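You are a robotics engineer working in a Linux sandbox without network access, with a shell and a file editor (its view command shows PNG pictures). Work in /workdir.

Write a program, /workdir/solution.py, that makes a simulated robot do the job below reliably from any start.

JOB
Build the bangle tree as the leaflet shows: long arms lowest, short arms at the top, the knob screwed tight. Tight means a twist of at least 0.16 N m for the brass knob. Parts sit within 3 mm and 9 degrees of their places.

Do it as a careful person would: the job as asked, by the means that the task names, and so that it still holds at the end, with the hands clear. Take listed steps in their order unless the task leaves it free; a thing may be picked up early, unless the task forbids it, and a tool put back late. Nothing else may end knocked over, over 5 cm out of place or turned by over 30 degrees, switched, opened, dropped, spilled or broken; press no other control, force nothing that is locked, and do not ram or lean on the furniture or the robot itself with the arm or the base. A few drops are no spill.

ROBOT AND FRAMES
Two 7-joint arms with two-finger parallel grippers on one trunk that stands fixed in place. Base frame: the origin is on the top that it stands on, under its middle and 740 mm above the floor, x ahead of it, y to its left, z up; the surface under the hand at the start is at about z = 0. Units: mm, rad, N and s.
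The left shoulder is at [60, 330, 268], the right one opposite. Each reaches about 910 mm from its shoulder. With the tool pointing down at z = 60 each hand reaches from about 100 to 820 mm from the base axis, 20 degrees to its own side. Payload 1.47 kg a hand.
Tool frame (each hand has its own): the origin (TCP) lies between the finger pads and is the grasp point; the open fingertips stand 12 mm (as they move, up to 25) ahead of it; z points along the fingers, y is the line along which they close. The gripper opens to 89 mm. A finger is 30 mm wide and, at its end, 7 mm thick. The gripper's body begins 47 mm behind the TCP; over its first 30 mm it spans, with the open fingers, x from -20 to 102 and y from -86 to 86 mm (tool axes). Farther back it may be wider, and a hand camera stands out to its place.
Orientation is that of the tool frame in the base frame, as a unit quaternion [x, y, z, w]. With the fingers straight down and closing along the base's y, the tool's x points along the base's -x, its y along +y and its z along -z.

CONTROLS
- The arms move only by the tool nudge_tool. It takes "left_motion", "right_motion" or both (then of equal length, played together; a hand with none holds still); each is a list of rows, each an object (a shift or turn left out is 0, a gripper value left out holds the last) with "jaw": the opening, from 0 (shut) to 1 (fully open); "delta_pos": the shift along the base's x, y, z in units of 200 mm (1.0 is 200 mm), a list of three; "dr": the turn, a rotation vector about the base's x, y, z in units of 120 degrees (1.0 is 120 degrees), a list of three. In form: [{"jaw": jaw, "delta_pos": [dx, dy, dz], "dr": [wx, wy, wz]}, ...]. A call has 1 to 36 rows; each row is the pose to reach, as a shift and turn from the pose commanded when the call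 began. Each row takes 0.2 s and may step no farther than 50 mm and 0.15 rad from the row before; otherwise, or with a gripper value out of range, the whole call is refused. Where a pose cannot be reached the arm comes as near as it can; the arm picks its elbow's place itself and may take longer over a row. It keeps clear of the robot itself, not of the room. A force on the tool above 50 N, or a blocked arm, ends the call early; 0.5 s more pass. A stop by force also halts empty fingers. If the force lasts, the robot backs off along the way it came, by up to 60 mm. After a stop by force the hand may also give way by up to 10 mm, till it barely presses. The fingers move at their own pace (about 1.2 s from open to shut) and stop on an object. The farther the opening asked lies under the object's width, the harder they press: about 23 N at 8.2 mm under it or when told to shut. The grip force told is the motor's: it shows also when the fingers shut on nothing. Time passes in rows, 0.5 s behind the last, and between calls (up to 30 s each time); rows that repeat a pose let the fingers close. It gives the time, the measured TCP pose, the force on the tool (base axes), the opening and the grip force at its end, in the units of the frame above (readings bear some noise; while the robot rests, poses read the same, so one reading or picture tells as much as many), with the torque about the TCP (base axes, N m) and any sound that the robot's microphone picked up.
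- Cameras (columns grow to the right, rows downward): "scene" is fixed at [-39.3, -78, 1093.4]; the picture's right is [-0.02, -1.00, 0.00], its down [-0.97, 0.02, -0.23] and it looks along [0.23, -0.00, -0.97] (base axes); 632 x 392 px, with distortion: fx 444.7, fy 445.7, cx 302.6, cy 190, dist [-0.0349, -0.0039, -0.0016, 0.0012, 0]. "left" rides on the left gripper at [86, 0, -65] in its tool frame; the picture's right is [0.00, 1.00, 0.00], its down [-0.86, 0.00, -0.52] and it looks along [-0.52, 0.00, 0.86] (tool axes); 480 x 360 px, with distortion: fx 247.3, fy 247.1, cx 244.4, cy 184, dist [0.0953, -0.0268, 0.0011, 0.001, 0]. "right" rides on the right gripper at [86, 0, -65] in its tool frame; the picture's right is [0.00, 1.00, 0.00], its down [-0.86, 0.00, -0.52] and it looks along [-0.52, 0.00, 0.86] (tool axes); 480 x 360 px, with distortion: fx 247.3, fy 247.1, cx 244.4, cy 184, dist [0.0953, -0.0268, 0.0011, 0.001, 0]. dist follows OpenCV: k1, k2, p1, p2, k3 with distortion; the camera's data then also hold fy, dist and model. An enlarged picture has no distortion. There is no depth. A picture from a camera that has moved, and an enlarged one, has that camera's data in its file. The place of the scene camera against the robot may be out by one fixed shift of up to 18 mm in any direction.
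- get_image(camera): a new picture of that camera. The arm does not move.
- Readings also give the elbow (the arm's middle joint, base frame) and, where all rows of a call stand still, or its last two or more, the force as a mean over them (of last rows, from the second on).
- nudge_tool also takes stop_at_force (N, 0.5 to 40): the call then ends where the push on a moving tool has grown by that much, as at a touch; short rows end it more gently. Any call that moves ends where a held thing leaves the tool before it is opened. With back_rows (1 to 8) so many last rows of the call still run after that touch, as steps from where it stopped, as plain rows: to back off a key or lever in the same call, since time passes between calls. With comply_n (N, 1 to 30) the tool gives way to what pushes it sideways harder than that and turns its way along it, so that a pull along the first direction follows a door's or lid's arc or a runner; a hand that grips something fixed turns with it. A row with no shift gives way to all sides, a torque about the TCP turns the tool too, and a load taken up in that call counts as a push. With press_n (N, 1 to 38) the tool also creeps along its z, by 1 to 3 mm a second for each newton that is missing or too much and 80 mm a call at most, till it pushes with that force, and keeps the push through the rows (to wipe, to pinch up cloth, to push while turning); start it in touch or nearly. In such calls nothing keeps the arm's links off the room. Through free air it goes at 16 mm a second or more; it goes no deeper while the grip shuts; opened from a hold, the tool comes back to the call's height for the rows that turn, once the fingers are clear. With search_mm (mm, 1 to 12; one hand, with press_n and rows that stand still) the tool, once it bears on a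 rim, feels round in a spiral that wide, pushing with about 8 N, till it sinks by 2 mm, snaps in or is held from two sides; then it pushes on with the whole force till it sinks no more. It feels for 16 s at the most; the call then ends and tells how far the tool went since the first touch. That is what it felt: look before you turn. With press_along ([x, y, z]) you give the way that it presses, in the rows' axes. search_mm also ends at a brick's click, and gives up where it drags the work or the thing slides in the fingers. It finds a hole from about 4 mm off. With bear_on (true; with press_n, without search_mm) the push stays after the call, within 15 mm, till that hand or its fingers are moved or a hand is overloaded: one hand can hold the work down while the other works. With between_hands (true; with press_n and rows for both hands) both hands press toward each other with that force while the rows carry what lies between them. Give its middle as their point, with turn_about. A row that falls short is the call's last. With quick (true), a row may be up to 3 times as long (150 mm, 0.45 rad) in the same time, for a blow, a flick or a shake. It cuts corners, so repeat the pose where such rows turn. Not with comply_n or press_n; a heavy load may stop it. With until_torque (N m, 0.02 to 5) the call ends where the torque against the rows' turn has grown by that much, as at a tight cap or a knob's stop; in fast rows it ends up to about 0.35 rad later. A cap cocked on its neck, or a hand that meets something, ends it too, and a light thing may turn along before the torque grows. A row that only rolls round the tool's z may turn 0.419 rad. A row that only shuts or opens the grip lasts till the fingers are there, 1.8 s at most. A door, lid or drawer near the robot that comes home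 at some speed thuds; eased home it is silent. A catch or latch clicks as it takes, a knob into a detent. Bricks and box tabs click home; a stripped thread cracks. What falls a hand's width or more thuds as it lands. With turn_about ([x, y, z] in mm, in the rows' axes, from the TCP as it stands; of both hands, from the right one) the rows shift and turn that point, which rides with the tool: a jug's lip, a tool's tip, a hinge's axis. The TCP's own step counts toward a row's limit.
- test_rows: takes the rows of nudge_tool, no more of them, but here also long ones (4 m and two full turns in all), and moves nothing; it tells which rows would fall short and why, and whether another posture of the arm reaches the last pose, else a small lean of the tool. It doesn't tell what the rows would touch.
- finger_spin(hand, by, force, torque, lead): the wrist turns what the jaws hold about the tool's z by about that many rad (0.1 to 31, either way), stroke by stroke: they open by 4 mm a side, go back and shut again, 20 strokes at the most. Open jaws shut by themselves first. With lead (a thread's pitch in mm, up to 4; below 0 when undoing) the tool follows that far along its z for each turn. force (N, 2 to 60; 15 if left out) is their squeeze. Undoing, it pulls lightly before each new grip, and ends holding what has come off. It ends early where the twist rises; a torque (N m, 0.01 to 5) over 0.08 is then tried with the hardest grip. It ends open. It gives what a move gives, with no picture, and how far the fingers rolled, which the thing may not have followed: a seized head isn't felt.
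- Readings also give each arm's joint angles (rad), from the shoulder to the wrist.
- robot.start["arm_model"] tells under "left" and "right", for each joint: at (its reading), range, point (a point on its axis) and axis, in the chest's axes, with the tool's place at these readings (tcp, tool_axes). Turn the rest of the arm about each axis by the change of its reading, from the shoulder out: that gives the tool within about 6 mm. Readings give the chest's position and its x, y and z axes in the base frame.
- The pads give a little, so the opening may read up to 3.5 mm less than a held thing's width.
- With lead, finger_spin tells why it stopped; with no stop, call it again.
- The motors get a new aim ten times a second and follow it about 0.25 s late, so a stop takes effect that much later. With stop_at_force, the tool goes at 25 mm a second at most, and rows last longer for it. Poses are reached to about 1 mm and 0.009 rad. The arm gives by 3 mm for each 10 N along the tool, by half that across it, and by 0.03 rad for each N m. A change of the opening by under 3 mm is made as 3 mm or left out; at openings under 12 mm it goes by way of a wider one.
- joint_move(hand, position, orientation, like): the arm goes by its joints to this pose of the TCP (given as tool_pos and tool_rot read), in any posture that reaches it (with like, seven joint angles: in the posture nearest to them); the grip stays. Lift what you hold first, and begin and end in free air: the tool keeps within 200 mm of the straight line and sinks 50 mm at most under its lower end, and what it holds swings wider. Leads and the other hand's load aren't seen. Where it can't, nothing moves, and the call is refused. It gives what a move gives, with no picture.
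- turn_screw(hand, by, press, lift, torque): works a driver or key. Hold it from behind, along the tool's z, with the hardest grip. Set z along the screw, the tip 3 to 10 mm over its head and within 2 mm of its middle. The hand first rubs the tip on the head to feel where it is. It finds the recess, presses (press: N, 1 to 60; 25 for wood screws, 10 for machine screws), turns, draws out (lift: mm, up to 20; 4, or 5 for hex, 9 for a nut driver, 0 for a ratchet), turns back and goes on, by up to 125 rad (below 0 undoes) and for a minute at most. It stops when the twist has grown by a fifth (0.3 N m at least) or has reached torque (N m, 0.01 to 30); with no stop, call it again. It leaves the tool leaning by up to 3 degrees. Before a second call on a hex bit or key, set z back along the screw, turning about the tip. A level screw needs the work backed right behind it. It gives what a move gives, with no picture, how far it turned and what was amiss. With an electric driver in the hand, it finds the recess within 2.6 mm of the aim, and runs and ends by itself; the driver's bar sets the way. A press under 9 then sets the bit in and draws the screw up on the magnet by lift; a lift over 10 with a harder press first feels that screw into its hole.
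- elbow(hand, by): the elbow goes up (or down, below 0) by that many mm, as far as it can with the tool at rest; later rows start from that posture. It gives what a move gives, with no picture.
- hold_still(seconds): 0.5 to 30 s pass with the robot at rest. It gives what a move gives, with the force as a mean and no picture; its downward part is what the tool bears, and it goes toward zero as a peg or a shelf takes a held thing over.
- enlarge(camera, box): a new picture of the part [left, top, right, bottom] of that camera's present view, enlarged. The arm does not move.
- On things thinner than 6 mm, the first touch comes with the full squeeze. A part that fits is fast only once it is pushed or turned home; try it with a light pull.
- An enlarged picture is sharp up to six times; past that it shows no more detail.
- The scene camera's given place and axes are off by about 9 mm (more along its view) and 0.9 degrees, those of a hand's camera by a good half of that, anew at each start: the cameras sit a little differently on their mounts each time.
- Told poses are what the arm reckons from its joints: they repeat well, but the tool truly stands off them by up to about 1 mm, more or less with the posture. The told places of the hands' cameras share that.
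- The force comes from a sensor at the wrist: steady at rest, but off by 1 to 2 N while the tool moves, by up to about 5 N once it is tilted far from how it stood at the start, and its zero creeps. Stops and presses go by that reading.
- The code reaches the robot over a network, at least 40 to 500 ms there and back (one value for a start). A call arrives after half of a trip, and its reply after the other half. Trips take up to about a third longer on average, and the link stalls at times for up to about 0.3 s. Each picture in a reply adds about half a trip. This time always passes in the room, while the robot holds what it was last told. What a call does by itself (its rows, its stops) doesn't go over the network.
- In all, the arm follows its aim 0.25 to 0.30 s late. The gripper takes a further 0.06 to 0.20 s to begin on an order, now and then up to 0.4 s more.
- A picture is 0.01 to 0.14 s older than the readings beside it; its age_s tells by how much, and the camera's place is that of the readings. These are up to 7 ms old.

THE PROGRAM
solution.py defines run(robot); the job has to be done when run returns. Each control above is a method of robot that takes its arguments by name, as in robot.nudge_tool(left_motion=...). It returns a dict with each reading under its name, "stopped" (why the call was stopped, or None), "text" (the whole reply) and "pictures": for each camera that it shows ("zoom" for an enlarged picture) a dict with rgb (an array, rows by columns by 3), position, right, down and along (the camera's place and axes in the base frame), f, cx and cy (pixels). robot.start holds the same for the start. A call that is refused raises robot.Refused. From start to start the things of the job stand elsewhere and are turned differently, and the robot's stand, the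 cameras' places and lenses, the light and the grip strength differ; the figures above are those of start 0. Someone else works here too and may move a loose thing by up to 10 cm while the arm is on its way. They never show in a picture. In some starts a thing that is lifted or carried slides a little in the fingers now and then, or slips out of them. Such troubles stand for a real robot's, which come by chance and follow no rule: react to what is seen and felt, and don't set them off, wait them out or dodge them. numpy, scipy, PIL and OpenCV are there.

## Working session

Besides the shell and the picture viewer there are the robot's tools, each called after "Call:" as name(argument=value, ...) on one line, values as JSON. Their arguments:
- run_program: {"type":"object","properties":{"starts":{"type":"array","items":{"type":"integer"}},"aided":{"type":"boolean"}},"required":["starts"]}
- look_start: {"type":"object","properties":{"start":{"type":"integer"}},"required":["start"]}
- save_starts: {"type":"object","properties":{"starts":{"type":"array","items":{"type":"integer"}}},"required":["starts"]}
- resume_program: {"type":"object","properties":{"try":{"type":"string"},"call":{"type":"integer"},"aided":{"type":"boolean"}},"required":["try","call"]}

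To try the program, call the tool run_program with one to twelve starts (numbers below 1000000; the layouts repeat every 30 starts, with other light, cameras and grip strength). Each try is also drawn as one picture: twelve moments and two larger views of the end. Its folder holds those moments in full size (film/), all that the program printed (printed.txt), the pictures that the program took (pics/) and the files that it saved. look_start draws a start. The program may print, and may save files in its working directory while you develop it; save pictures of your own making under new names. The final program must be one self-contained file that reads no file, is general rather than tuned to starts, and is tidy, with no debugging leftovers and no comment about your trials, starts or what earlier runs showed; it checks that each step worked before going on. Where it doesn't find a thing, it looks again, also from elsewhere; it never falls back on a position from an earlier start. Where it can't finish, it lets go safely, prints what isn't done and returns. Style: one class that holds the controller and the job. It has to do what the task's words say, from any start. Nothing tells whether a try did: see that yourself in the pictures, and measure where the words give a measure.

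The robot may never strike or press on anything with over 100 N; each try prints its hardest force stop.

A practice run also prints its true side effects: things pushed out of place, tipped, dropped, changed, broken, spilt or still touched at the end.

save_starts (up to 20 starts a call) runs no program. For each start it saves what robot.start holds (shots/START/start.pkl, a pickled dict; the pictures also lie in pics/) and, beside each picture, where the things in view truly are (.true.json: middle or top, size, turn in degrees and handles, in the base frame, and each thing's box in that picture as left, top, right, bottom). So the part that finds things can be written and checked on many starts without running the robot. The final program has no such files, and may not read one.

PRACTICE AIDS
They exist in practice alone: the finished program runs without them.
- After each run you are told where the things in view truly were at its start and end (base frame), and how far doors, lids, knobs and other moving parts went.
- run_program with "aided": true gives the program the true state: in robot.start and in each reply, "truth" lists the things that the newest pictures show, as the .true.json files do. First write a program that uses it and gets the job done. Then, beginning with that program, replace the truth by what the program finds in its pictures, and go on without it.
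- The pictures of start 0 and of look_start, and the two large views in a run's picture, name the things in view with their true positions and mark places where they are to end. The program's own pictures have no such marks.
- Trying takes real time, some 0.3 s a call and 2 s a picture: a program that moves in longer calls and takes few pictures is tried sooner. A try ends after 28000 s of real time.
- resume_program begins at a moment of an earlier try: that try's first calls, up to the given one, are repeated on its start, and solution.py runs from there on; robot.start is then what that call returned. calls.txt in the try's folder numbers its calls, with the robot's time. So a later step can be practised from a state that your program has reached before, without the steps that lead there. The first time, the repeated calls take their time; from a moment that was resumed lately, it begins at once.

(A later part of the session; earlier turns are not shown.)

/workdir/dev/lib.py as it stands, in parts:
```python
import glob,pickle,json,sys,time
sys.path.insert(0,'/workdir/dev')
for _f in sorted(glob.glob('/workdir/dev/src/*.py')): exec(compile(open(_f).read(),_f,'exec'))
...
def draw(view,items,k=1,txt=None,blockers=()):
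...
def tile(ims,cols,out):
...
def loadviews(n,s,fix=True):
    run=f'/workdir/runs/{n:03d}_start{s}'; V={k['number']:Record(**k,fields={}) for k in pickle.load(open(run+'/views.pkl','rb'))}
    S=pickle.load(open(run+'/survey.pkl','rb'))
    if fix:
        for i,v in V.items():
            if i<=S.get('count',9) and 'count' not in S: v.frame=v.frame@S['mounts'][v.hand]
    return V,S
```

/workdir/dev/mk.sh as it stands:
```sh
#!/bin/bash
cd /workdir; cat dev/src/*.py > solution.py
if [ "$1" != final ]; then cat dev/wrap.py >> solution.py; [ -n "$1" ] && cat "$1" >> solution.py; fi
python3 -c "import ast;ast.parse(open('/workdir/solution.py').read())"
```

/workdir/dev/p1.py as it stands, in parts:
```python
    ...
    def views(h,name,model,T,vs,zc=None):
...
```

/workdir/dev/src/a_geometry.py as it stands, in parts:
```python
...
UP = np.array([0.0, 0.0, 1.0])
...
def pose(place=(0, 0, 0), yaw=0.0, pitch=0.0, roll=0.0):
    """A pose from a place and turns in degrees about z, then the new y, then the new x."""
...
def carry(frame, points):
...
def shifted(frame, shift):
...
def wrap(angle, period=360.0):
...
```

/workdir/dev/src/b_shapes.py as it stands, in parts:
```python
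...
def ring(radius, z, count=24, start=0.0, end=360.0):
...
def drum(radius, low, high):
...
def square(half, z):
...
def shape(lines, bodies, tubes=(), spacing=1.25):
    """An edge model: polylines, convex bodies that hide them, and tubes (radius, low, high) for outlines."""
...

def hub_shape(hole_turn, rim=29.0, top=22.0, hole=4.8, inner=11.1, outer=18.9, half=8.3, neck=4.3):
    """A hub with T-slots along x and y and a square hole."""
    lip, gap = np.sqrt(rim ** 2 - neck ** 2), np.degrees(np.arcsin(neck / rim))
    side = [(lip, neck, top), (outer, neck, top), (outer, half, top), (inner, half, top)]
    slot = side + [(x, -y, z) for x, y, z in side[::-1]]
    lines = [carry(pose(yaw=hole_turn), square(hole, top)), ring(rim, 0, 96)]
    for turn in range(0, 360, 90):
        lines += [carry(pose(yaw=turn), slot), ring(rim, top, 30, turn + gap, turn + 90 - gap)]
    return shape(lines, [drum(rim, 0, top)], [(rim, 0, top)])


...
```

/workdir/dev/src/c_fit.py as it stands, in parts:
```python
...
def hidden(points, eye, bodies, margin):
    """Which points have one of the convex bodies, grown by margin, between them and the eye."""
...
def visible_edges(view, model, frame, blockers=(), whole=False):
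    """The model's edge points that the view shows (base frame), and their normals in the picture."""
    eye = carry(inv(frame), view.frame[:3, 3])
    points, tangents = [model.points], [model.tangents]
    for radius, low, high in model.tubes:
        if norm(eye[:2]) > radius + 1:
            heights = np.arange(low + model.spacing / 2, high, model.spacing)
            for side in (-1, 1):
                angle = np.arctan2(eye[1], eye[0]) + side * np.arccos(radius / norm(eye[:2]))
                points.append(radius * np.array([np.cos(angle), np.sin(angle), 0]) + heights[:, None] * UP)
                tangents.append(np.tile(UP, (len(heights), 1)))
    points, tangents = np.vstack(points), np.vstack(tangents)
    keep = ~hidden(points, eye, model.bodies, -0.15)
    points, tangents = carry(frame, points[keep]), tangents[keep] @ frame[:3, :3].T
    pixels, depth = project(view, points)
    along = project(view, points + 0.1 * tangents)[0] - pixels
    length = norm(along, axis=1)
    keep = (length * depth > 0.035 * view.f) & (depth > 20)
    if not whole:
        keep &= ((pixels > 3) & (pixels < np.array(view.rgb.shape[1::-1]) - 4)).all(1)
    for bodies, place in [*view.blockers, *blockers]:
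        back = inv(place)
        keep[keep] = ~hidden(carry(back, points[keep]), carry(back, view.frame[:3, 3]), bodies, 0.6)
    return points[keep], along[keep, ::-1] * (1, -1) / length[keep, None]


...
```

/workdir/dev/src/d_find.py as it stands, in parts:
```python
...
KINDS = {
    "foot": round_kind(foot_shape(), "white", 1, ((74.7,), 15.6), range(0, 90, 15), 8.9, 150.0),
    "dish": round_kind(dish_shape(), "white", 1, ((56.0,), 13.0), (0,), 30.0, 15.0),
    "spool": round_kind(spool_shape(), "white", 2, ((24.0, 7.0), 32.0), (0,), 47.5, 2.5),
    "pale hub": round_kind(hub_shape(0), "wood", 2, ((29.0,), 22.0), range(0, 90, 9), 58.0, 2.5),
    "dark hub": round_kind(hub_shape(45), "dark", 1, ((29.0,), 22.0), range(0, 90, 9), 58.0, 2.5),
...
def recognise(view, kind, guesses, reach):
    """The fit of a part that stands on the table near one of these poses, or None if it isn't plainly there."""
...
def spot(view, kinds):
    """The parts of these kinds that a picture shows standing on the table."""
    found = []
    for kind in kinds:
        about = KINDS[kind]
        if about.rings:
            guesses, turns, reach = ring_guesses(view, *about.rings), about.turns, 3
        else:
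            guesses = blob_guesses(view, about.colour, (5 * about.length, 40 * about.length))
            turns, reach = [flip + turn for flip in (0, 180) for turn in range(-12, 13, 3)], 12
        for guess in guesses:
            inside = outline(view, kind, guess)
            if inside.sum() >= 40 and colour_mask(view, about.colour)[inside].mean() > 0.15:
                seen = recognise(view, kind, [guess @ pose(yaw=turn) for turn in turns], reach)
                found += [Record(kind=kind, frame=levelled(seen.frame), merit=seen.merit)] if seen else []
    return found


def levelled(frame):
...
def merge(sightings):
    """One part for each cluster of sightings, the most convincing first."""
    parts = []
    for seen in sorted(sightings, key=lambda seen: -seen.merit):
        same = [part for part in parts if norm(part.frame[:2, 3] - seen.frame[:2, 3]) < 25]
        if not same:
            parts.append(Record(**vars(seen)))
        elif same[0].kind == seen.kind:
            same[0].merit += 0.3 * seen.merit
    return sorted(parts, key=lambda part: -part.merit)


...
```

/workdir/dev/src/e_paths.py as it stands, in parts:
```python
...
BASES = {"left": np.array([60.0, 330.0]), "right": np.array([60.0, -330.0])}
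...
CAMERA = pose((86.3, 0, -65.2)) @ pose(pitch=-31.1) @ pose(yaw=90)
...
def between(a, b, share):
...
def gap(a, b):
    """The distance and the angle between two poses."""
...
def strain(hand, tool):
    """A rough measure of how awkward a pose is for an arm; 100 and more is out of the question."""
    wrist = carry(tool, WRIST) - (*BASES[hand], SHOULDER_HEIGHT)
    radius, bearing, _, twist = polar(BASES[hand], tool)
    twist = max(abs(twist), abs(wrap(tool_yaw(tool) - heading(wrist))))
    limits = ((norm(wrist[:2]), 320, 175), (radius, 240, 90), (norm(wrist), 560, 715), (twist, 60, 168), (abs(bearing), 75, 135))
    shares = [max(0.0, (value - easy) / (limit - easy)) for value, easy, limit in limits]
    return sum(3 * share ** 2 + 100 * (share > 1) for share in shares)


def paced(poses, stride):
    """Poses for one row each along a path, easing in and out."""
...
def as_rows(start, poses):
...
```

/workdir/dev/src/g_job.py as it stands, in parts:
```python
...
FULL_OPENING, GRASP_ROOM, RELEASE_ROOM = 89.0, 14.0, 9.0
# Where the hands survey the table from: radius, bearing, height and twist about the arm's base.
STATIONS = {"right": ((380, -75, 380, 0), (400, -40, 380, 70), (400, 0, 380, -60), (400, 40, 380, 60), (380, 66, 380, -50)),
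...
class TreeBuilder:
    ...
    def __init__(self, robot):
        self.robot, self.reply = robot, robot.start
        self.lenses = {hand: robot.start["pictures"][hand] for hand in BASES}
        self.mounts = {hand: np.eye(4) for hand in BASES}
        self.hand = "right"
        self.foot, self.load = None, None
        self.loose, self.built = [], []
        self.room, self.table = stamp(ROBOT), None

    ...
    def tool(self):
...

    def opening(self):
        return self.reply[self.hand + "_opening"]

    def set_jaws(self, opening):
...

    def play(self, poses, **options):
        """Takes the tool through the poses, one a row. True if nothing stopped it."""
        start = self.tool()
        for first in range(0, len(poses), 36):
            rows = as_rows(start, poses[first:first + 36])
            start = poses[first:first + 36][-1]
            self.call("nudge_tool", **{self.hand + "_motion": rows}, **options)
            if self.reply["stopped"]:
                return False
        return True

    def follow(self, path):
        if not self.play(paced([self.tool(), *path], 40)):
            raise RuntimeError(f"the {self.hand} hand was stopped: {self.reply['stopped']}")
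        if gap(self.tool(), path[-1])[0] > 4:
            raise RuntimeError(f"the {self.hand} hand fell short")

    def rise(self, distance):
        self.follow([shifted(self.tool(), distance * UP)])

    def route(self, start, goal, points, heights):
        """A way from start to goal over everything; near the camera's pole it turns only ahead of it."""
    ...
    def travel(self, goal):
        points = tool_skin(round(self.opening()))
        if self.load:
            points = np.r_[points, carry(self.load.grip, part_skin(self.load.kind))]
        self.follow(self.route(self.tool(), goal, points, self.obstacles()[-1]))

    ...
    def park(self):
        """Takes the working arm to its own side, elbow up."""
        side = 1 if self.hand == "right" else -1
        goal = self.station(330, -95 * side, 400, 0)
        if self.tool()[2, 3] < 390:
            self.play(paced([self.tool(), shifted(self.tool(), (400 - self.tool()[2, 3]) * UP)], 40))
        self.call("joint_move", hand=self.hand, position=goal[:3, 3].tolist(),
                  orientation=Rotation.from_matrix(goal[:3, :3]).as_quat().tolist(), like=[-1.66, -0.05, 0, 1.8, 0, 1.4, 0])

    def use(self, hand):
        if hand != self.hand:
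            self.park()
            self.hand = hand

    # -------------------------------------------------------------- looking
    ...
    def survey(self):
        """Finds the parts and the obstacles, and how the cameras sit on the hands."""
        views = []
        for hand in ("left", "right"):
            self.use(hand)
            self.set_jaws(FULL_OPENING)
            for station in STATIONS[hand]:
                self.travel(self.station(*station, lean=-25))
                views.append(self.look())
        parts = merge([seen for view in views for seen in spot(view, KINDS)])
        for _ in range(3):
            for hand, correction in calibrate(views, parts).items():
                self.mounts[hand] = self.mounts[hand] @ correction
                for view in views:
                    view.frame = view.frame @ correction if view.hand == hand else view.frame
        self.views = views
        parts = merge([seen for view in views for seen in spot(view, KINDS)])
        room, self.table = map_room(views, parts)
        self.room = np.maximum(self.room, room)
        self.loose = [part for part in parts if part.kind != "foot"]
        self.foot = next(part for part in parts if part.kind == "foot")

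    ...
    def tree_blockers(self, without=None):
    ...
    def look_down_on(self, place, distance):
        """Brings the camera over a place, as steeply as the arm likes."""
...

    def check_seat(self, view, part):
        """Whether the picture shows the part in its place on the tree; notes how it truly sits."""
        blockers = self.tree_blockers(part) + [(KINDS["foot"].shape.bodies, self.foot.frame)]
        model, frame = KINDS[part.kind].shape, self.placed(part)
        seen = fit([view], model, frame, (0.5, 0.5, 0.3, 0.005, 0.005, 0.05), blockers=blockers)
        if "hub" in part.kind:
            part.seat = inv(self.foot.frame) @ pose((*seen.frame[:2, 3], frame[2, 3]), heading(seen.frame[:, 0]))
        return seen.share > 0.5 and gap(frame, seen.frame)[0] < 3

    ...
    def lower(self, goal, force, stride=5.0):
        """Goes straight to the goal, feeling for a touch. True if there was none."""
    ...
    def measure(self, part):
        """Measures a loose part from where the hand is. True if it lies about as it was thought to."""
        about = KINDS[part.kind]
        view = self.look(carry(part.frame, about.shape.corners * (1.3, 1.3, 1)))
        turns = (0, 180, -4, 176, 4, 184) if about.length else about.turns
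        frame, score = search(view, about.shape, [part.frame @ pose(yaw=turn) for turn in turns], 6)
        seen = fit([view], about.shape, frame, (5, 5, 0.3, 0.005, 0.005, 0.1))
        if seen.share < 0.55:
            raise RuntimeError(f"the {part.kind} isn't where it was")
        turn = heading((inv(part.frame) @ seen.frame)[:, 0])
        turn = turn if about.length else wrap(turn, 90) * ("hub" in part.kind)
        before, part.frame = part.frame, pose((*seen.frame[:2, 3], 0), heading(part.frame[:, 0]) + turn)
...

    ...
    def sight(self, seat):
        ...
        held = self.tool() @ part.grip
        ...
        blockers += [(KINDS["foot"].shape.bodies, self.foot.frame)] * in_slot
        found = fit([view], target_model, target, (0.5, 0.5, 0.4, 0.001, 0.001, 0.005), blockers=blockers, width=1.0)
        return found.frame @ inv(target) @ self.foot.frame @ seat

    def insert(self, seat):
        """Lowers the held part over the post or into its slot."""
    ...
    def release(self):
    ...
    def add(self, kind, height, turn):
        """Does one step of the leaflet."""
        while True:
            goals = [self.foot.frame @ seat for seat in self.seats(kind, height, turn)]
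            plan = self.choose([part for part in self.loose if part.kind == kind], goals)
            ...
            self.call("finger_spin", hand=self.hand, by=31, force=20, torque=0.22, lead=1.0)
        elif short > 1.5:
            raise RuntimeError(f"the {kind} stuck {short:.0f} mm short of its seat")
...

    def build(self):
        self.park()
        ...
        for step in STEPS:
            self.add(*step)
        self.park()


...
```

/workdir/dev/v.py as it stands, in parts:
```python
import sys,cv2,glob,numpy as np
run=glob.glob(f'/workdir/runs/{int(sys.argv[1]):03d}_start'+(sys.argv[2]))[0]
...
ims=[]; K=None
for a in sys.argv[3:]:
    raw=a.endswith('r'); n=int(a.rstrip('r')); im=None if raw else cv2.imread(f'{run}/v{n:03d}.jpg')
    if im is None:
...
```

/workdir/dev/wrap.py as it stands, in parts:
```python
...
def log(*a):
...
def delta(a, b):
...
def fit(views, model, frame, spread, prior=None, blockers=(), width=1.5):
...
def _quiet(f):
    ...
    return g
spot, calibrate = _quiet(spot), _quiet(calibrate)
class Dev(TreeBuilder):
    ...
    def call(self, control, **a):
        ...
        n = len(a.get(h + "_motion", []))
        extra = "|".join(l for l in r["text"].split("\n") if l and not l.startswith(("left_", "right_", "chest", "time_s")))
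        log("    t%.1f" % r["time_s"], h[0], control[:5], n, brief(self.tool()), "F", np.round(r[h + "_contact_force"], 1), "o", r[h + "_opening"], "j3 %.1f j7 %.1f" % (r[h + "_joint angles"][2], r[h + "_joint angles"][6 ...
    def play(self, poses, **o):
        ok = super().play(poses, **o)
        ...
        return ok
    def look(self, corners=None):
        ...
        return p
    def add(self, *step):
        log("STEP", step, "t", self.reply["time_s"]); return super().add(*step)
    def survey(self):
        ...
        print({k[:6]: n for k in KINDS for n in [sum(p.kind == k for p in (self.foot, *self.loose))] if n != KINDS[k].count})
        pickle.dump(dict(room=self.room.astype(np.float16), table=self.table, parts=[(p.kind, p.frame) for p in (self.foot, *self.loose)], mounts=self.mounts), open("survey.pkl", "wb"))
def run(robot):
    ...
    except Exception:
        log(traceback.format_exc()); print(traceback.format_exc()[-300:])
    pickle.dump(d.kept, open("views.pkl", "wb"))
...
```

```bash
cd /workdir; cat > dev/ed.py <<'EOF'
def sub(name, old, new, count=1):
    p=f'/workdir/dev/src/{name}.py' if '/' not in name else name; s=open(p).read()
    assert old in s, (name, old[:60])
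    assert count!=1 or s.count(old)==1, ('many', name, old[:60])
    open(p,'w').write(s.replace(old,new))
def span(name, start, end, new):
    p=f'/workdir/dev/src/{name}.py' if '/' not in name else name; s=open(p).read()
    i=s.index(start); j=s.index(end,i+1) if end else len(s)
    open(p,'w').write(s[:i]+new+s[j:])
EOF
python3 - <<'EOF'
import sys; sys.path.insert(0,'/workdir/dev')
from ed import *
sub('b_shapes','''    lines = [carry(pose(yaw=hole_turn), square(hole, top)), ring(rim, 0, 96)]
''','''    slot += [(lip, -neck, floor), (lip, neck, floor), (lip, neck, top)]
    lines = [carry(pose(yaw=hole_turn), square(hole, top)), ring(rim, 0, 96)]
''')
sub('b_shapes','half=8.3, neck=4.3):','half=8.3, neck=4.3, floor=4.0):')
sub('b_shapes','return shape(lines, [drum(rim, 0, top)], [(rim, 0, top)])','return shape(lines, [drum(rim - 0.35, 0, top)], [(rim, 0, top)])')
sub('c_fit','''    keep = ~hidden(points, eye, model.bodies, -0.15)
''','''    grazing = eye - 0.1 * norm(eye) * UP
    keep = ~hidden(points, eye, model.bodies, -0.15) & ~hidden(points, grazing, model.bodies, -0.15)
''')
sub('d_find','((29.0,), 22.0), range','((29.0,), 11.0), range',2)
sub('d_find','about.turns, 3\n','about.turns, 12 if "hub" in kind else 3\n')
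span('g_job','# Where the hands survey','ROBOT =','''# Where the hands survey the table from: radius, bearing, height and twist about the arm's base, and lean.
STATIONS = {"left": [(400, 10, 380, -60, -25), (420, -25, 380, 40, -25), *[(440, -50, 330, turn, 0) for turn in (110, 0, -110)],
                     (380, -66, 380, -20, -25)],
            "right": [(380, -75, 380, 0, -25), (400, -40, 380, 70, -25), (400, 0, 380, -60, -25),
                      *[(380, 35, 330, turn, 0) for turn in (-110, 0, 110)], (340, 60, 380, 10, -25)]}
''')
sub('g_job','''        self.hand = "right"
''','''        self.hand = "left"
        self.aims, self.trust = {}, 0
''')
span('g_job','    def play(','    def follow(','''    def play(self, poses, **options):
        """Takes the tool through the poses, one a row. True if nothing stopped it.

        Rows count from the commanded pose, which the joints follow in coarse steps. So it is kept track of,
        and after a stop found again as a running mean of the poses reached.
        """
        for first in range(0, len(poses), 36):
            rows = poses[first:first + 36]
            self.call("nudge_tool", **{self.hand + "_motion": as_rows(self.aim(), rows)}, **options)
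            lost = self.reply["stopped"] or gap(rows[-1], self.tool())[0] > 4
            self.trust = 1 if lost else min(self.trust + 1, 10)
            self.aims[self.hand] = between(rows[-1], self.tool(), 1 / self.trust)
            if self.reply["stopped"]:
                return False
        return True

''')
sub('g_job','''    def opening(self):''','''    def aim(self):
        return self.aims.get(self.hand, self.tool())

    def opening(self):''')
sub('g_job','paced([self.tool(), *path], 40)','paced([self.aim(), *path], 40)')
sub('g_job','self.follow([shifted(self.tool(), distance * UP)])','self.follow([shifted(self.aim(), distance * UP)])')
sub('g_job','self.route(self.tool(), goal','self.route(self.aim(), goal')
sub('g_job','''        start = self.tool()
        count =''','''        start = self.aim()
        count =''')
sub('g_job','''like=[-1.66, -0.05, 0, 1.8, 0, 1.4, 0])
''','''like=[-1.66, -0.05, 0, 1.8, 0, 1.4, 0])
        self.aims[self.hand] = goal
''')
span('g_job','        views = []\n','        room, self.table','''        views = []
        for hand in BASES:
            self.use(hand)
            self.set_jaws(14)
            for station in STATIONS[hand]:
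                self.travel(self.station(*station))
                views.append(self.look())
        parts = merge([seen for view in views for seen in spot(view, KINDS)])
        for _ in range(3):
            for hand, correction in calibrate(views, parts).items():
                self.mounts[hand] = self.mounts[hand] @ correction
                for view in views:
                    view.frame = view.frame @ correction if view.hand == hand else view.frame
        for part in parts:
            sightings = [recognise(view, part.kind, [part.frame], 14) for view in views]
            part.frame = levelled(max(filter(None, sightings), key=lambda seen: seen.merit, default=part).frame)
''')
sub('g_job','''        self.park()
        self.survey()''','''        self.park()
        self.hand = "right"
        self.survey()''')
sub('/workdir/dev/wrap.py','"chest", "time_s")','"chest", "time_s", "left joints", "right joints")')
sub('/workdir/dev/wrap.py','''"j3 %.1f j7 %.1f" % (r[h + "_joint angles"][2], r[h + "_joint angles"][6])''','''"j3 %.1f j7 %.1f e %.0f" % (r[h + "_joint angles"][2], r[h + "_joint angles"][6], r[h + "_elbow"][2])''')
sub('/workdir/dev/wrap.py','''mounts=self.mounts)''','''mounts=self.mounts, n=self.shots)''')
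sub('/workdir/dev/wrap.py','''spot, calibrate = _quiet(spot), _quiet(calibrate)''','''spot, calibrate, recognise = _quiet(spot), _quiet(calibrate), _quiet(recognise)''')
sub('/workdir/dev/wrap.py','''log(traceback.format_exc()); print(traceback.format_exc()[-300:])''','''log(traceback.format_exc()[-700:]); print(traceback.format_exc().strip().split("\\n")[-1][:200])''')
sub('/workdir/dev/lib.py',"i<=S.get('count',9) and 'count' not in S","i<=S.get('n',9)")
EOF
sed -i 's/^import sys,cv2,glob,numpy as np/import sys,cv2,glob,os,numpy as np/; s/im=None if raw else/im=None if raw or not os.path.exists(f"{run}\/v{n:03d}.jpg") else/' dev/v.py
cat > dev/t9.py <<'EOF'
from lib import *
V,S=loadviews(12,0); m=KINDS['pale hub'].shape; ims=[]
for i,T in((17,pose((299.5,-228.4,1.3),79.1)),(18,pose((302.5,-73.5,209.7),57.2)),(19,pose((303.2,-73.6,203.6),57))):
    r=fit([V[i]],m,T,(1,1,1,.03,.03,.05)); print(r.share,r.count,r.frame[:3,3],Rotation.from_matrix(r.frame[:3,:3]).as_euler('ZYX',degrees=True),np.sqrt(np.diag(inv(r.information)))*[1,1,1,57,57,57]); ims.append(draw(V[i],[(m,r.frame)]))
tile(ims,3,'pics/a.png')
for i in range(1,10): print([(p.kind,round(p.merit,2)) for p in spot(V[i],['dark hub','pale hub'])])
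EOF
python3 dev/t9.py; dev/mk.sh
```

```text
0.8215613382899628 442 [ 299.5  -228.45    1.31] [79.09  0.12  0.02] [0.02 0.08 0.04 0.05 0.05 0.05]
0.9425287356321839 164 [302.47 -74.49 210.57] [57.13  0.1   0.16] [0.06 0.15 0.13 0.27 0.08 0.13]
0.9080459770114943 158 [303.24 -73.67 204.33] [60.05 -0.47  1.73] [0.06 0.14 0.13 0.26 0.08 0.13]
[]
[('pale hub', np.float64(0.31))]
[('pale hub', np.float64(0.42)), ('pale hub', np.float64(0.51))]
[('pale hub', np.float64(0.46)), ('pale hub', np.float64(0.46))]
[('dark hub', np.float64(0.42)), ('pale hub', np.float64(0.41))]
[('dark hub', np.float64(0.38)), ('pale hub', np.float64(0.37)), ('pale hub', np.float64(0.4)), ('pale hub', np.float64(0.39))]
[('dark hub', np.float64(0.36)), ('pale hub', np.float64(0.3)), ('pale hub', np.float64(0.34))]
[('dark hub', np.float64(0.39)), ('pale hub', np.float64(0.39)), ('pale hub', np.float64(0.37)), ('pale hub', np.float64(0.46))]
[('dark hub', np.float64(0.41)), ('pale hub', np.float64(0.39)), ('pale hub', np.float64(0.41)), ('pale hub', np.float64(0.34))]
```

View /workdir/pics/a.png

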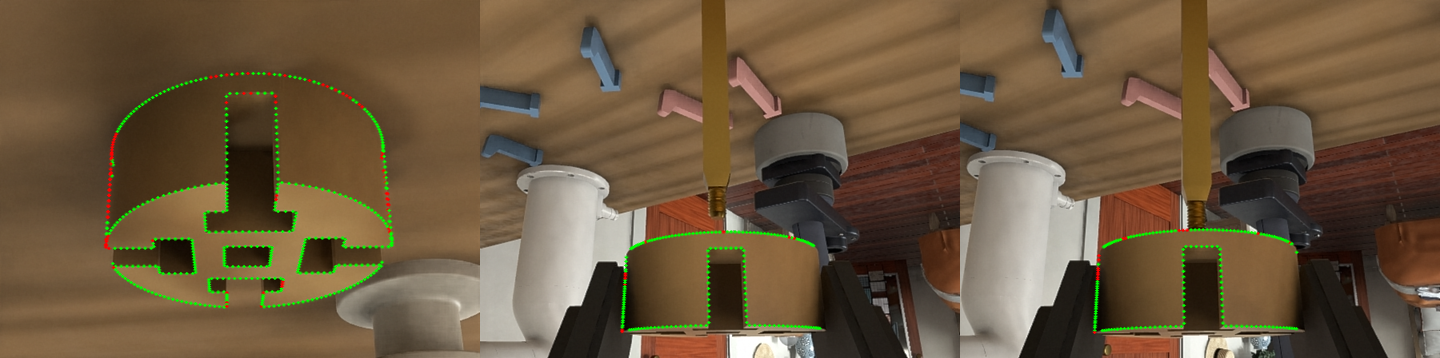

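Call:
run_program(starts=[0])

```text
start 0: the program ran to its end; ended at 118 s after 46 calls; force stops 0; side effects: none; picture: runs/014_start0/film.png
truly, at the start (base frame, mm): marble foot middle [303.0, -72.0, 98.0], turned 58.0 degrees; pin dish middle [429.0, -261.0, 20.0], turned 165.0 degrees; pale hub middle [118.0, -210.0, 11.0], turned 179.0 degrees; long arm middle [454.0, -16.0, 14.0], turned -113.0 degrees; long arm middle [391.0, 71.0, 14.0], turned 3.0 degrees; long arm middle [469.0, 154.0, 14.0], turned 4.0 degrees; long arm middle [541.0, 238.0, 14.0], turned 171.0 degrees; spool middle [551.0, -411.0, 16.0], turned -8.0 degrees; dark hub middle [248.0, -384.0, 11.0], turned 7.0 degrees; medium arm middle [426.0, 267.0, 14.0], turned -115.0 degrees; medium arm middle [331.0, 296.0, 14.0], turned -159.0 degrees; medium arm middle [122.0, -5.0, 14.0], turned -1.0 degrees; medium arm middle [121.0, 60.0, 14.0], turned 18.0 degrees; spool middle [219.0, -268.0, 16.0], turned -12.0 degrees; pale hub middle [301.0, -228.0, 11.0], turned 79.0 degrees; short arm middle [226.0, 81.0, 14.0], turned -29.0 degrees
truly, at the end (base frame, mm): marble foot middle [303.0, -72.0, 98.0], turned 58.0 degrees; pin dish middle [422.0, -232.0, 20.0], turned 165.0 degrees; pale hub middle [118.0, -210.0, 11.0], turned 179.0 degrees; long arm middle [454.0, -16.0, 14.0], turned -113.0 degrees; long arm middle [391.0, 71.0, 14.0], turned 3.0 degrees; long arm middle [469.0, 154.0, 14.0], turned 4.0 degrees; long arm middle [541.0, 238.0, 14.0], turned 171.0 degrees; spool middle [551.0, -411.0, 16.0], turned -8.0 degrees; dark hub middle [248.0, -384.0, 11.0], turned 7.0 degrees; medium arm middle [426.0, 267.0, 14.0], turned -115.0 degrees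; medium arm middle [331.0, 296.0, 14.0], turned -159.0 degrees; medium arm middle [122.0, -5.0, 14.0], turned -1.0 degrees; medium arm middle [121.0, 60.0, 14.0], turned 18.0 degrees; spool middle [219.0, -268.0, 16.0], turned -12.0 degrees; pale hub middle [301.0, -228.0, 11.0], turned 79.0 degrees; short arm middle [226.0, 81.0, 14.0], turned -29.0 degrees
{'spool': 3, 'dark h': 2}
RuntimeError: the right hand was stopped: stopped in row 5 (right hand): the held thing left the tool; the commanded pose is now the measured one
t 118.0 built 0
```

```bash
cd /workdir; grep -v "^        off" runs/014_start0/log.txt | sed -n '/^survey/p;/^STEP/,$p' | sed 's/ \+/ /g; s/stopped in row/STOP/; s/(right hand): the force on the tool changed.*//; s/(left hand): the force on the tool changed.*//' | cut -c1-170 | head -120
```

```text
survey cpu 63 {'left': array([ 0.81, -1.72, -11.39, 0.25, -0.44, -0.23]), 'right': array([-3.81, 3.16, -6.92, 0.41, -0.62, 0.31])}
STEP ('dish', 16, 0) t 103.4
 plan dish right cost 2.1 take [432.3 -247.4 43.0|75.0 40.0 -180.0] give [307.3 -59.0 59.0|72.6 40.0 180.0] cpu 0.7
 t106.7 r nudge 1 [310.6 -110.9 259.8|100.0 -31.0 179.9] F [ 0. -0.1 -0.2] o 43.5 j3 0.4 j7 -1.8 e 524 
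 t110.1 r nudge 13 [432.8 -247.7 97.1|75.1 39.9 -179.7] F [ 0. -0.3 -0.1] o 43.5 j3 2.0 j7 -0.9 e 503 
 fit [16] ['dish'] share 0.92 n 389 (0.05 1.02 1.07|0.04 0.03 0.00) [428.9 -262.5 1.1|-0.0 0.0 0.0]
 t111.9 r nudge 3 [432.6 -247.9 78.0|75.1 39.9 -179.7] F [-0.3 0.2 0.1] o 43.5 j3 2.1 j7 -0.9 e 495 
 t114.2 r nudge 8 [432.9 -247.9 42.8|75.1 39.9 -179.7] F [-0.3 0.1 -0.4] o 43.5 j3 2.1 j7 -0.9 e 477 
 t115.8 r nudge 1 [432.8 -247.9 42.9|75.1 39.9 -179.7] F [-0.4 0.3 -0.1] o 32.0 j3 2.1 j7 -0.9 e 477 
 t118.0 r nudge 11 [394.0 -158.7 142.5|73.9 40.1 -180.0] F [-0.4 0.1 -0.2] o 0.0 j3 2.0 j7 -0.8 e 513 STOP 5 (right hand): the held thing left the tool; the commanded pos
", line 1056, in add
 short = self.insert(part.seat)
 File "solution.py", line 1031, in insert
 self.travel(shifted(goal, (depth + 14) * UP) @ inv(part.grip))
 ~~~~~~~~~~~^^^^^^^^^^^^^^^^^^^^^^^^^^^^^^^^^^^^^^^^^^^^^^^^^^^
 File "solution.py", line 795, in travel
 self.follow(self.route(self.aim(), goal, points, self.obstacles()[-1]))
 ~~~~~~~~~~~^^^^^^^^^^^^^^^^^^^^^^^^^^^^^^^^^^^^^^^^^^^^^^^^^^^^^^^^^^^^
 File "solution.py", line 774, in follow
 raise RuntimeError(f"the {self.hand} hand was stopped: {self.reply['stopped']}")
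RuntimeError: the right hand was stopped: STOP 5 (right hand): the held thing left the tool; the commanded pose is now the measured one
```

```bash
cd /workdir; grep -A24 "^survey" runs/014_start0/log.txt | grep -E "spool|dark"; python3 - <<'EOF'
import sys; sys.path.insert(0,'/workdir/dev')
from ed import *
sub('d_find','''    return sorted(parts, key=lambda part: -part.merit)
''','''    parts.sort(key=lambda part: -part.merit)
    return [part for kind in KINDS for part in [part for part in parts if part.kind == kind][:KINDS[kind].count]]
''')
sub('d_find','"""One part for each cluster of sightings, the most convincing first."""','"""One part for each cluster of sightings; of each kind the most convincing ones, as many as there are."""')
sub('e_paths','(twist, 60, 168)','(twist, 60, 181)')
sub('g_job','''    def check_seat(''','''    def views_around(self, place):
        """Pictures from ever farther round a place, then from all over the table."""
        for distance in (330, 460):
            self.look_down_on(place, distance)
            yield self.look()
        for hand in sorted(BASES, key=lambda hand: hand != self.hand):
            self.use(hand)
            for station in STATIONS[hand]:
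                self.travel(self.station(*station))
                yield self.look()

    def find(self, kind, place):
        """Looks for a part that is missing from those known."""
        self.set_jaws(14)
        for view in self.views_around(place):
            view.blockers += self.tree_blockers()
            for seen in sorted(spot(view, [kind]), key=lambda seen: -seen.merit):
                if all(gap(seen.frame, part.frame)[0] > 16 for part in self.loose):
                    return self.loose.append(seen)
        raise RuntimeError(f"a {kind} is nowhere to be seen")

    def check_seat(''')
sub('g_job','''        if seen.share < 0.55:
            raise RuntimeError(f"the {part.kind} isn't where it was")
''','''        if seen.share < 0.55:
            self.loose.remove(part)
            raise RuntimeError(f"the {part.kind} isn't where it was")
''')
sub('g_job','(0.5, 0.5, 0.4, 0.001, 0.001, 0.005), blockers=blockers, width=1.0)','(1, 1, 0.8, 0.001, 0.001, 0.005), blockers=blockers, width=1.0)')
sub('g_job','''        while True:
            goals =''','''        while sum(part.kind == kind for part in self.loose + self.built) < KINDS[kind].count:
            self.find(kind, self.tool()[:3, 3] * (1, 1, 0))
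        while True:
            goals =''')
sub('g_job','short > 1.5','short > 2.5')
sub('g_job','''    def build(self):''','''    def recover(self):
        """Gets the hand empty and free after a setback."""
        part = self.load
        if part and abs(self.opening() - KINDS[part.kind].width) < 3.5:
            goal = part.frame @ inv(part.grip)
            self.travel(shifted(goal, 10 * UP))
            self.lower(shifted(goal, -2 * UP), 4, 1.5)
            self.release()
            self.loose.append(part)
        self.load = None

    def insist(self, action, *arguments):
        for _ in range(5):
            try:
                return action(*arguments)
            except RuntimeError as setback:
                print("Setback:", setback)
                self.recover()
        raise RuntimeError("too many setbacks")

    def build(self):''')
sub('g_job','            self.add(*step)','            self.insist(self.add, *step)')
sub('/workdir/dev/wrap.py','''    def add(self, *step):''','''    def recover(self):
        log("RECOVER", traceback.format_exc().strip().split("\\n")[-1][:200]); return super().recover()
    def add(self, *step):''')
EOF
cat > dev/l.sh <<'EOF'
#!/bin/bash
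# l.sh run start [from-pattern] [lines]
f=$(printf "/workdir/runs/%03d_start%s/log.txt" $1 $2)
grep -v "^        off" $f | sed -n "/${3:-^STEP}/,\$p" | sed 's/ \+/ /g; s/stopped in row/STOP/; s/([a-z]* hand): the force on the tool changed.*//; s/-0\.0\b/0/g; s/\b0\.0\b/0/g; s/0\.00/0/g; s/nudge //' | cut -c1-${W:-175} | head -${4:-100}
EOF
chmod +x dev/l.sh; dev/mk.sh
```

```text
   spool [218.9 -270.3 0.0|-0.0 0.0 0.0] 1.88
   spool [551.4 -411.5 0.0|0.0 0.0 0.0] 1.61
   dark hub [247.9 -384.4 0.0|6.7 0.0 0.0] 0.64
   spool [236.5 -409.9 0.0|0.0 0.0 0.0] 0.56
   dark hub [208.4 -295.7 0.0|49.2 0.0 0.0] 0.23
```

Call:
run_program(starts=[0])

```text
start 0: the program ran to its end; ended at 313 s after 158 calls; force stops 0; side effects: none; picture: runs/015_start0/film.png
truly, at the start (base frame, mm): marble foot middle [303.0, -72.0, 98.0], turned 58.0 degrees; pin dish middle [429.0, -261.0, 20.0], turned 165.0 degrees; pale hub middle [118.0, -210.0, 11.0], turned 179.0 degrees; long arm middle [454.0, -16.0, 14.0], turned -113.0 degrees; long arm middle [391.0, 71.0, 14.0], turned 3.0 degrees; long arm middle [469.0, 154.0, 14.0], turned 4.0 degrees; long arm middle [541.0, 238.0, 14.0], turned 171.0 degrees; spool middle [551.0, -411.0, 16.0], turned -8.0 degrees; dark hub middle [248.0, -384.0, 11.0], turned 7.0 degrees; medium arm middle [426.0, 267.0, 14.0], turned -115.0 degrees; medium arm middle [331.0, 296.0, 14.0], turned -159.0 degrees; medium arm middle [122.0, -5.0, 14.0], turned -1.0 degrees; medium arm middle [121.0, 60.0, 14.0], turned 18.0 degrees; spool middle [219.0, -268.0, 16.0], turned -12.0 degrees; pale hub middle [301.0, -228.0, 11.0], turned 79.0 degrees; short arm middle [226.0, 81.0, 14.0], turned -29.0 degrees
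truly, at the end (base frame, mm): marble foot middle [303.0, -72.0, 98.0], turned 58.0 degrees; pin dish middle [302.0, -73.0, 36.0], turned 158.0 degrees; pale hub middle [118.0, -210.0, 11.0], turned 179.0 degrees; long arm middle [454.0, -16.0, 14.0], turned -113.0 degrees; long arm middle [392.0, 76.0, 14.0], turned -1.0 degrees; long arm middle [469.0, 154.0, 14.0], turned 4.0 degrees; long arm middle [541.0, 238.0, 14.0], turned 171.0 degrees; medium arm middle [426.0, 267.0, 14.0], turned -115.0 degrees; medium arm middle [331.0, 296.0, 14.0], turned -159.0 degrees; medium arm middle [122.0, -5.0, 14.0], turned -1.0 degrees; medium arm middle [121.0, 60.0, 14.0], turned 18.0 degrees; spool middle [219.0, -268.0, 16.0], turned -12.0 degrees; pale hub middle [303.0, -72.0, 67.0], turned 58.0 degrees; short arm middle [226.0, 81.0, 14.0], turned -29.0 degrees; short arm middle [348.0, 144.0, 14.0], turned 48.0 degrees; short arm middle [237.0, 201.0, 14.0], turned 38.0 degrees
{}
Setback: the long arm stuck 17 mm short of its seat
Setback: the long arm stuck 16 mm short of its seat
Setback: the long arm stuck 17 mm short of its seat
Setback: the long arm stuck 18 mm short of its seat
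Setback: the long arm stuck 17 mm short of its seat
RuntimeError: too many setbacks
t 313.3 built 2
```

```bash
cd /workdir; dev/l.sh 15 0 "^STEP ('pale" 62
```

```text
STEP ('pale hub', 56, 0) t 144.2
 plan pale hub right cost 1.4 take [313.1 -230.0 28.2|-11.0 40.0 180.0] give [314.0 -80.4 84.2|-32.6 40.0 180.0] cpu 0.7
 t147.6 r 1 [309.7 -112.4 259.5|99.9 -30.9 179.9] F [ 0. 0.5 -0.6] o 72.0 j3 2.2 j7 -0.5 e 357 
 t152.4 r 20 [313.3 -230.6 83.2|-10.6 39.9 -179.7] F [-0.7 0.3 -0.3] o 72.0 j3 1.3 j7 0.6 e 526 
 fit [21] ['pale hub'] share 0.87 n 466 (0.17 -1.13 1.05|0.04 0.07 0.03) [299.8 -228.6 1.0|79.0 0.1 0]
 t154.2 r 3 [312.5 -230.8 63.0|-10.5 39.9 -179.8] F [-0.1 0.1 -0.1] o 72.0 j3 1.2 j7 0.6 e 518 
 t156.4 r 7 [312.2 -231.0 28.3|-10.5 39.9 -179.8] F [-0.2 0.8 -0.5] o 72.0 j3 1.1 j7 0.6 e 500 
 t158.5 r 1 [312.3 -231.1 28.5|-11.2 39.9 -179.8] F [ 0.1 0.5 -0.3] o 57.2 j3 1.1 j7 0.6 e 501 
 t161.3 r 10 [314.2 -80.5 238.6|-33.0 40.0 -179.6] F [ 0. 0.1 -0.7] o 57.2 j3 2.0 j7 1.1 e 548 
 fit [22] ['pale hub'] share 0.93 n 162 (-1.43 0.28 1.07|-0.02 0.12 0.21) [302.5 -74.5 211.2|57.3 0 0.1]
 fit [22] ['foot'] share 0.85 n 188 (-0.18 0.63 0.84|-0.01 -0.03 -0.34) [302.3 -73.1 0.8|57.0 0 0]
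 t162.8 r 1 [313.8 -79.4 231.0|-33.4 39.9 -179.8] F [-0.2 0.6 -0.6] o 57.2 j3 2.0 j7 1.1 e 549 
 fit [23] ['pale hub'] share 0.92 n 160 (0.47 -0.83 0.15|0.01 -0.09 -0.16) [303.1 -73.4 203.7|56.8 0 0]
 fit [23] ['foot'] share 0.86 n 178 (-0.02 0.34 -0.49|-0 -0.04 -0.30) [302.6 -73.2 -0.5|57.1 0 0]
 t164.2 r 1 [313.4 -79.2 225.6|-33.4 39.9 -179.8] F [-0.1 0.6 -0.6] o 57.2 j3 2.0 j7 1.0 e 549 
 t169.1 r 20 [313.0 -79.3 202.3|-33.4 40.0 -179.8] F [-1.8 0.3 -0.7] o 57.2 j3 1.9 j7 1.0 e 551 
 t174.6 r 24 [312.9 -79.2 84.8|-33.4 40.0 -179.8] F [-0.2 0.1 -0.6] o 57.2 j3 1.2 j7 0.9 e 532 
 t176.1 r 4 [313.0 -78.9 84.1|-33.4 39.9 -179.8] F [0.1 0. 0.3] o 57.2 j3 1.2 j7 0.9 e 532 STOP 4 
 t177.4 r 1 [313.0 -78.9 84.1|-33.4 39.9 -179.8] F [0.1 0.2 0.1] o 67.2 j3 1.2 j7 0.9 e 532 
 t181.3 r 14 [265.9 -59.6 260.2|-19.6 -30.8 179.7] F [ 0.1 -0.1 0.4] o 67.2 j3 2.8 j7 2.0 e 545 
 fit [24, 25] ['foot'] share 0.89 n 214 (-0.13 -0.04 -0.07|-0.08 -0.02 0.46) [301.9 -73.5 -0.1|57.8 0 -0.1]
 fit [24] ['pale hub'] share 0.86 n 264 (0.31 -0.19 -0.30|0.02 0.04 -0.97) [302.2 -73.3 55.7|56.8 0 0]
STEP ('long arm', 60, 0) t 181.3
 plan long arm right cost 1.1 take [399.8 71.1 29.9|3.2 12.0 180.0] give [362.9 -112.9 89.9|-33.2 12.0 180.0] cpu 0.9
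 t185.1 r 1 [265.5 -59.7 259.9|-19.7 -31.1 179.7] F [ 0. 0.6 -0.3] o 22.0 j3 2.8 j7 2.0 e 545 
 t187.7 r 9 [400.5 70.4 85.3|3.1 11.8 179.9] F [ 0.1 0. -0.3] o 22.0 j3 2.3 j7 0.4 e 483 
 fit [26] ['long arm'] share 0.97 n 293 (0.21 0.19 0.28|0.51 -0.26 0.16) [389.5 70.3 0.3|3.4 -0.3 0.5]
 t189.5 r 3 [398.6 70.8 64.8|3.6 12.0 179.8] F [0.1 0. 0.1] o 22.0 j3 2.3 j7 0.3 e 476 
 t191.6 r 7 [398.8 71.0 29.4|3.6 12.0 179.8] F [0.6 0.4 0.3] o 22.0 j3 2.4 j7 0.3 e 462 
 t193.2 r 1 [398.9 71.1 29.6|3.6 11.8 179.9] F [0.5 0.4 0.2] o 8.0 j3 2.4 j7 0.3 e 462 
 t196.9 r 14 [362.9 -113.0 121.7|-32.9 11.8 179.9] F [ 0.1 0.1 -0.2] o 8.0 j3 1.9 j7 1.2 e 556 
 fit [27] ['long arm'] share 0.85 n 169 (-0.01 -1.28 -2.16|0.10 -1.28 0.93) [354.1 -109.2 89.9|-32.2 -1.3 0]
 fit [27] ['pale hub'] share 0.94 n 17 (0.13 0.88 0.39|-0 -0 -0) [301.5 -72.7 56.4|56.8 0 0]
 t198.2 r 1 [363.3 -111.2 116.6|-33.7 13.0 179.9] F [ 0.1 0.1 -0.1] o 8.0 j3 1.9 j7 1.2 e 557 
 fit [28] ['long arm'] share 0.81 n 162 (-0.15 -0.68 -0.14|-0.04 0.21 0.02) [353.5 -107.3 84.9|-33.0 0.1 0]
 fit [28] ['pale hub'] share 0.72 n 13 (-0 0.70 0.50|-0 0 0) [301.6 -72.9 56.5|56.8 0 0]
 t199.6 r 1 [364.1 -111.6 113.4|-33.7 13.0 179.9] F [0.1 0.4 0. ] o 8.0 j3 1.9 j7 1.1 e 557 
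 t201.6 r 16 [364.0 -111.2 109.1|-33.8 13.2 180.0] F [ 0. 0. -0.3] o 8.0 j3 1.8 j7 1.1 e 558 STOP 6 
RECOVER RuntimeError: the long arm stuck 17 mm short of its seat
 t205.3 r 14 [399.1 73.2 41.5|2.5 12.7 179.9] F [-0.1 -0.1 0.2] o 8.0 j3 2.4 j7 0.3 e 462 
 t207.8 r 8 [400.0 73.4 31.7|2.4 12.7 179.8] F [ 0.1 -0.1 0.5] o 8.0 j3 2.4 j7 0.3 e 457 STOP 8 
 t209.2 r 1 [400.0 73.4 31.6|2.4 12.7 179.8] F [ 0.2 -0.1 0.1] o 17.2 j3 2.4 j7 0.3 e 457 
STEP ('long arm', 60, 0) t 209.2
 plan long arm right cost 1.1 take [399.0 70.8 29.9|3.4 12.0 180.0] give [362.9 -112.9 89.9|-33.2 12.0 180.0] cpu 1.0
 t211.6 r 1 [400.0 73.4 31.7|2.4 12.7 179.8] F [ 0.1 -0.1 0.2] o 22.0 j3 2.4 j7 0.3 e 457 
 t213.2 r 4 [398.4 70.1 85.2|3.5 12.1 -180.0] F [-0.1 0. -0.3] o 22.0 j3 2.3 j7 0.3 e 480 
 fit [29] ['long arm'] share 0.97 n 287 (0.20 0.15 0.15|0.47 -0.52 -0.88) [390.2 71.9 0.1|2.5 -0.5 0.5]
 t215.0 r 3 [399.7 72.7 64.6|2.8 12.1 179.9] F [-0.1 0.2 -0.1] o 22.0 j3 2.3 j7 0.3 e 470 
 t217.1 r 7 [400.1 72.4 29.7|2.8 12.1 179.9] F [0.1 0.1 0. ] o 22.0 j3 2.4 j7 0.3 e 457 
 t218.7 r 1 [400.0 72.3 29.5|2.2 12.1 179.9] F [0.3 0.2 0.1] o 8.0 j3 2.4 j7 0.3 e 457 
 t222.3 r 14 [362.4 -113.5 121.4|-33.4 12.0 179.7] F [0. 0.2 0. ] o 8.0 j3 1.9 j7 1.3 e 551 
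 fit [30] ['long arm'] share 0.82 n 163 (-0.16 -1.55 -2.36|0.16 -1.36 0.46) [353.2 -109.4 89.5|-32.6 -1.4 0]
 fit [30] ['pale hub'] share 0.89 n 16 (0.21 0.70 0.46|-0 -0 -0) [301.7 -72.7 56.5|56.8 0 0]
 t223.7 r 1 [364.3 -112.5 117.2|-34.0 13.1 179.7] F [0.2 0.1 0.4] o 8.0 j3 1.8 j7 1.2 e 552 
 fit [31] ['long arm'] share 0.82 n 164 (-0.25 -0.18 -0.09|-0.09 0.12 0.04) [354.3 -108.0 85.4|-33.1 -0.2 -0.1]
 fit [31] ['pale hub'] share 0.44 n 14 (0.40 0.70 0.75|-0 0 0.19) [301.8 -72.6 56.8|57.0 0 0]
 t225.1 r 1 [364.9 -111.1 113.6|-34.0 13.0 179.7] F [ 0.5 -0.1 0.1] o 8.0 j3 1.8 j7 1.2 e 552 
 t227.3 r 16 [364.0 -111.5 108.6|-34.0 13.1 179.7] F [-0.8 -0.4 0.4] o 8.0 j3 1.8 j7 1.2 e 553 STOP 7 
RECOVER RuntimeError: the long arm stuck 16 mm short of its seat
 t230.8 r 14 [401.4 73.7 41.5|1.7 13.4 179.6] F [ 0.4 -0.1 -0.6] o 8.0 j3 0.9 j7 1.1 e 447 
 t233.2 r 8 [401.5 74.3 32.4|1.6 13.4 179.6] F [-0.1 0. 0.6] o 8.0 j3 0.9 j7 1.1 e 443 STOP 8 
 t234.4 r 1 [401.8 74.3 32.4|1.8 13.4 -179.8] F [ 0.4 -0.2 -0.1] o 17.2 j3 0.9 j7 1.1 e 443 
```

```bash
cd /workdir; python3 dev/v.py 15 0 24 26 27 27r 28 28r
```

```text
(no output)
```

View /workdir/pics/a.png

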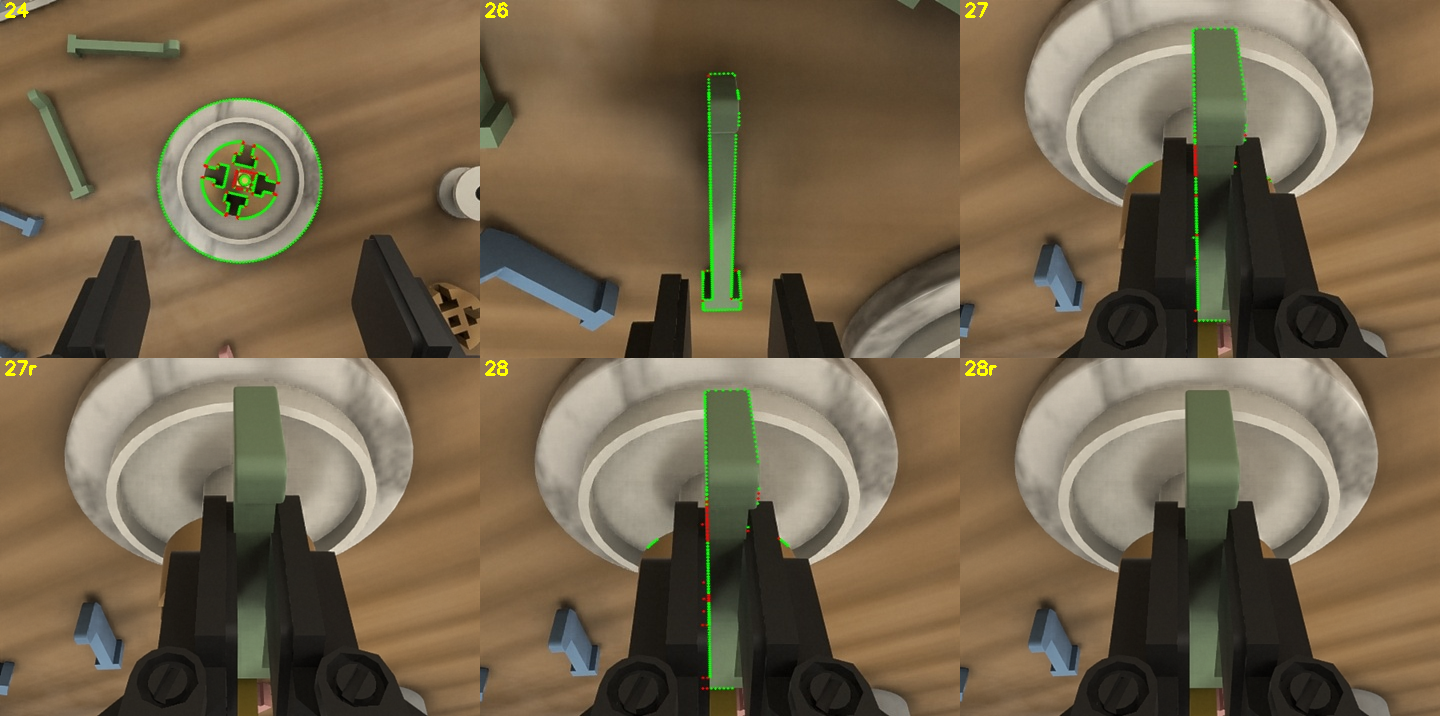

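```bash
cd /workdir; cat > dev/job_probe.py <<'EOF'
def JOB(d):
    d.park(); d.hand = "right"; d.park()
    def cam():
        p = d.robot.enlarge(camera="right", box=[200, 150, 280, 210])["pictures"]["zoom"]
        T = pose(p["position"]); T[:3, :3] = Rotation.from_matrix(np.c_[p["right"], p["down"], p["along"]]).as_matrix(); return T @ inv(CAMERA)
    def check(tag):
        a = d.tool(); aim = d.aim(); c = cam(); d.reply = d.robot.hold_still(seconds=0.5); b = d.tool(); d.reply = d.robot.hold_still(seconds=1); e = d.tool(); c2 = cam()
        log("chk", tag, "aim>tool", delta(aim, a), "tool>cam", delta(a, c), "settle", delta(a, b), delta(b, e), "tool>cam", delta(e, c2))
    for st in ((380, 20, 260, 0, 20), (420, 40, 240, -70, 40), (500, -10, 260, 100, 0)):
        d.travel(d.station(*st)); check("far")
        d.follow([shifted(d.aim(), (1, 0.5, -7))]); check("7")
        d.follow([shifted(d.aim(), (30, 20, -20))]); check("40")
EOF
dev/mk.sh dev/job_probe.py
```

```text
(no output)
```

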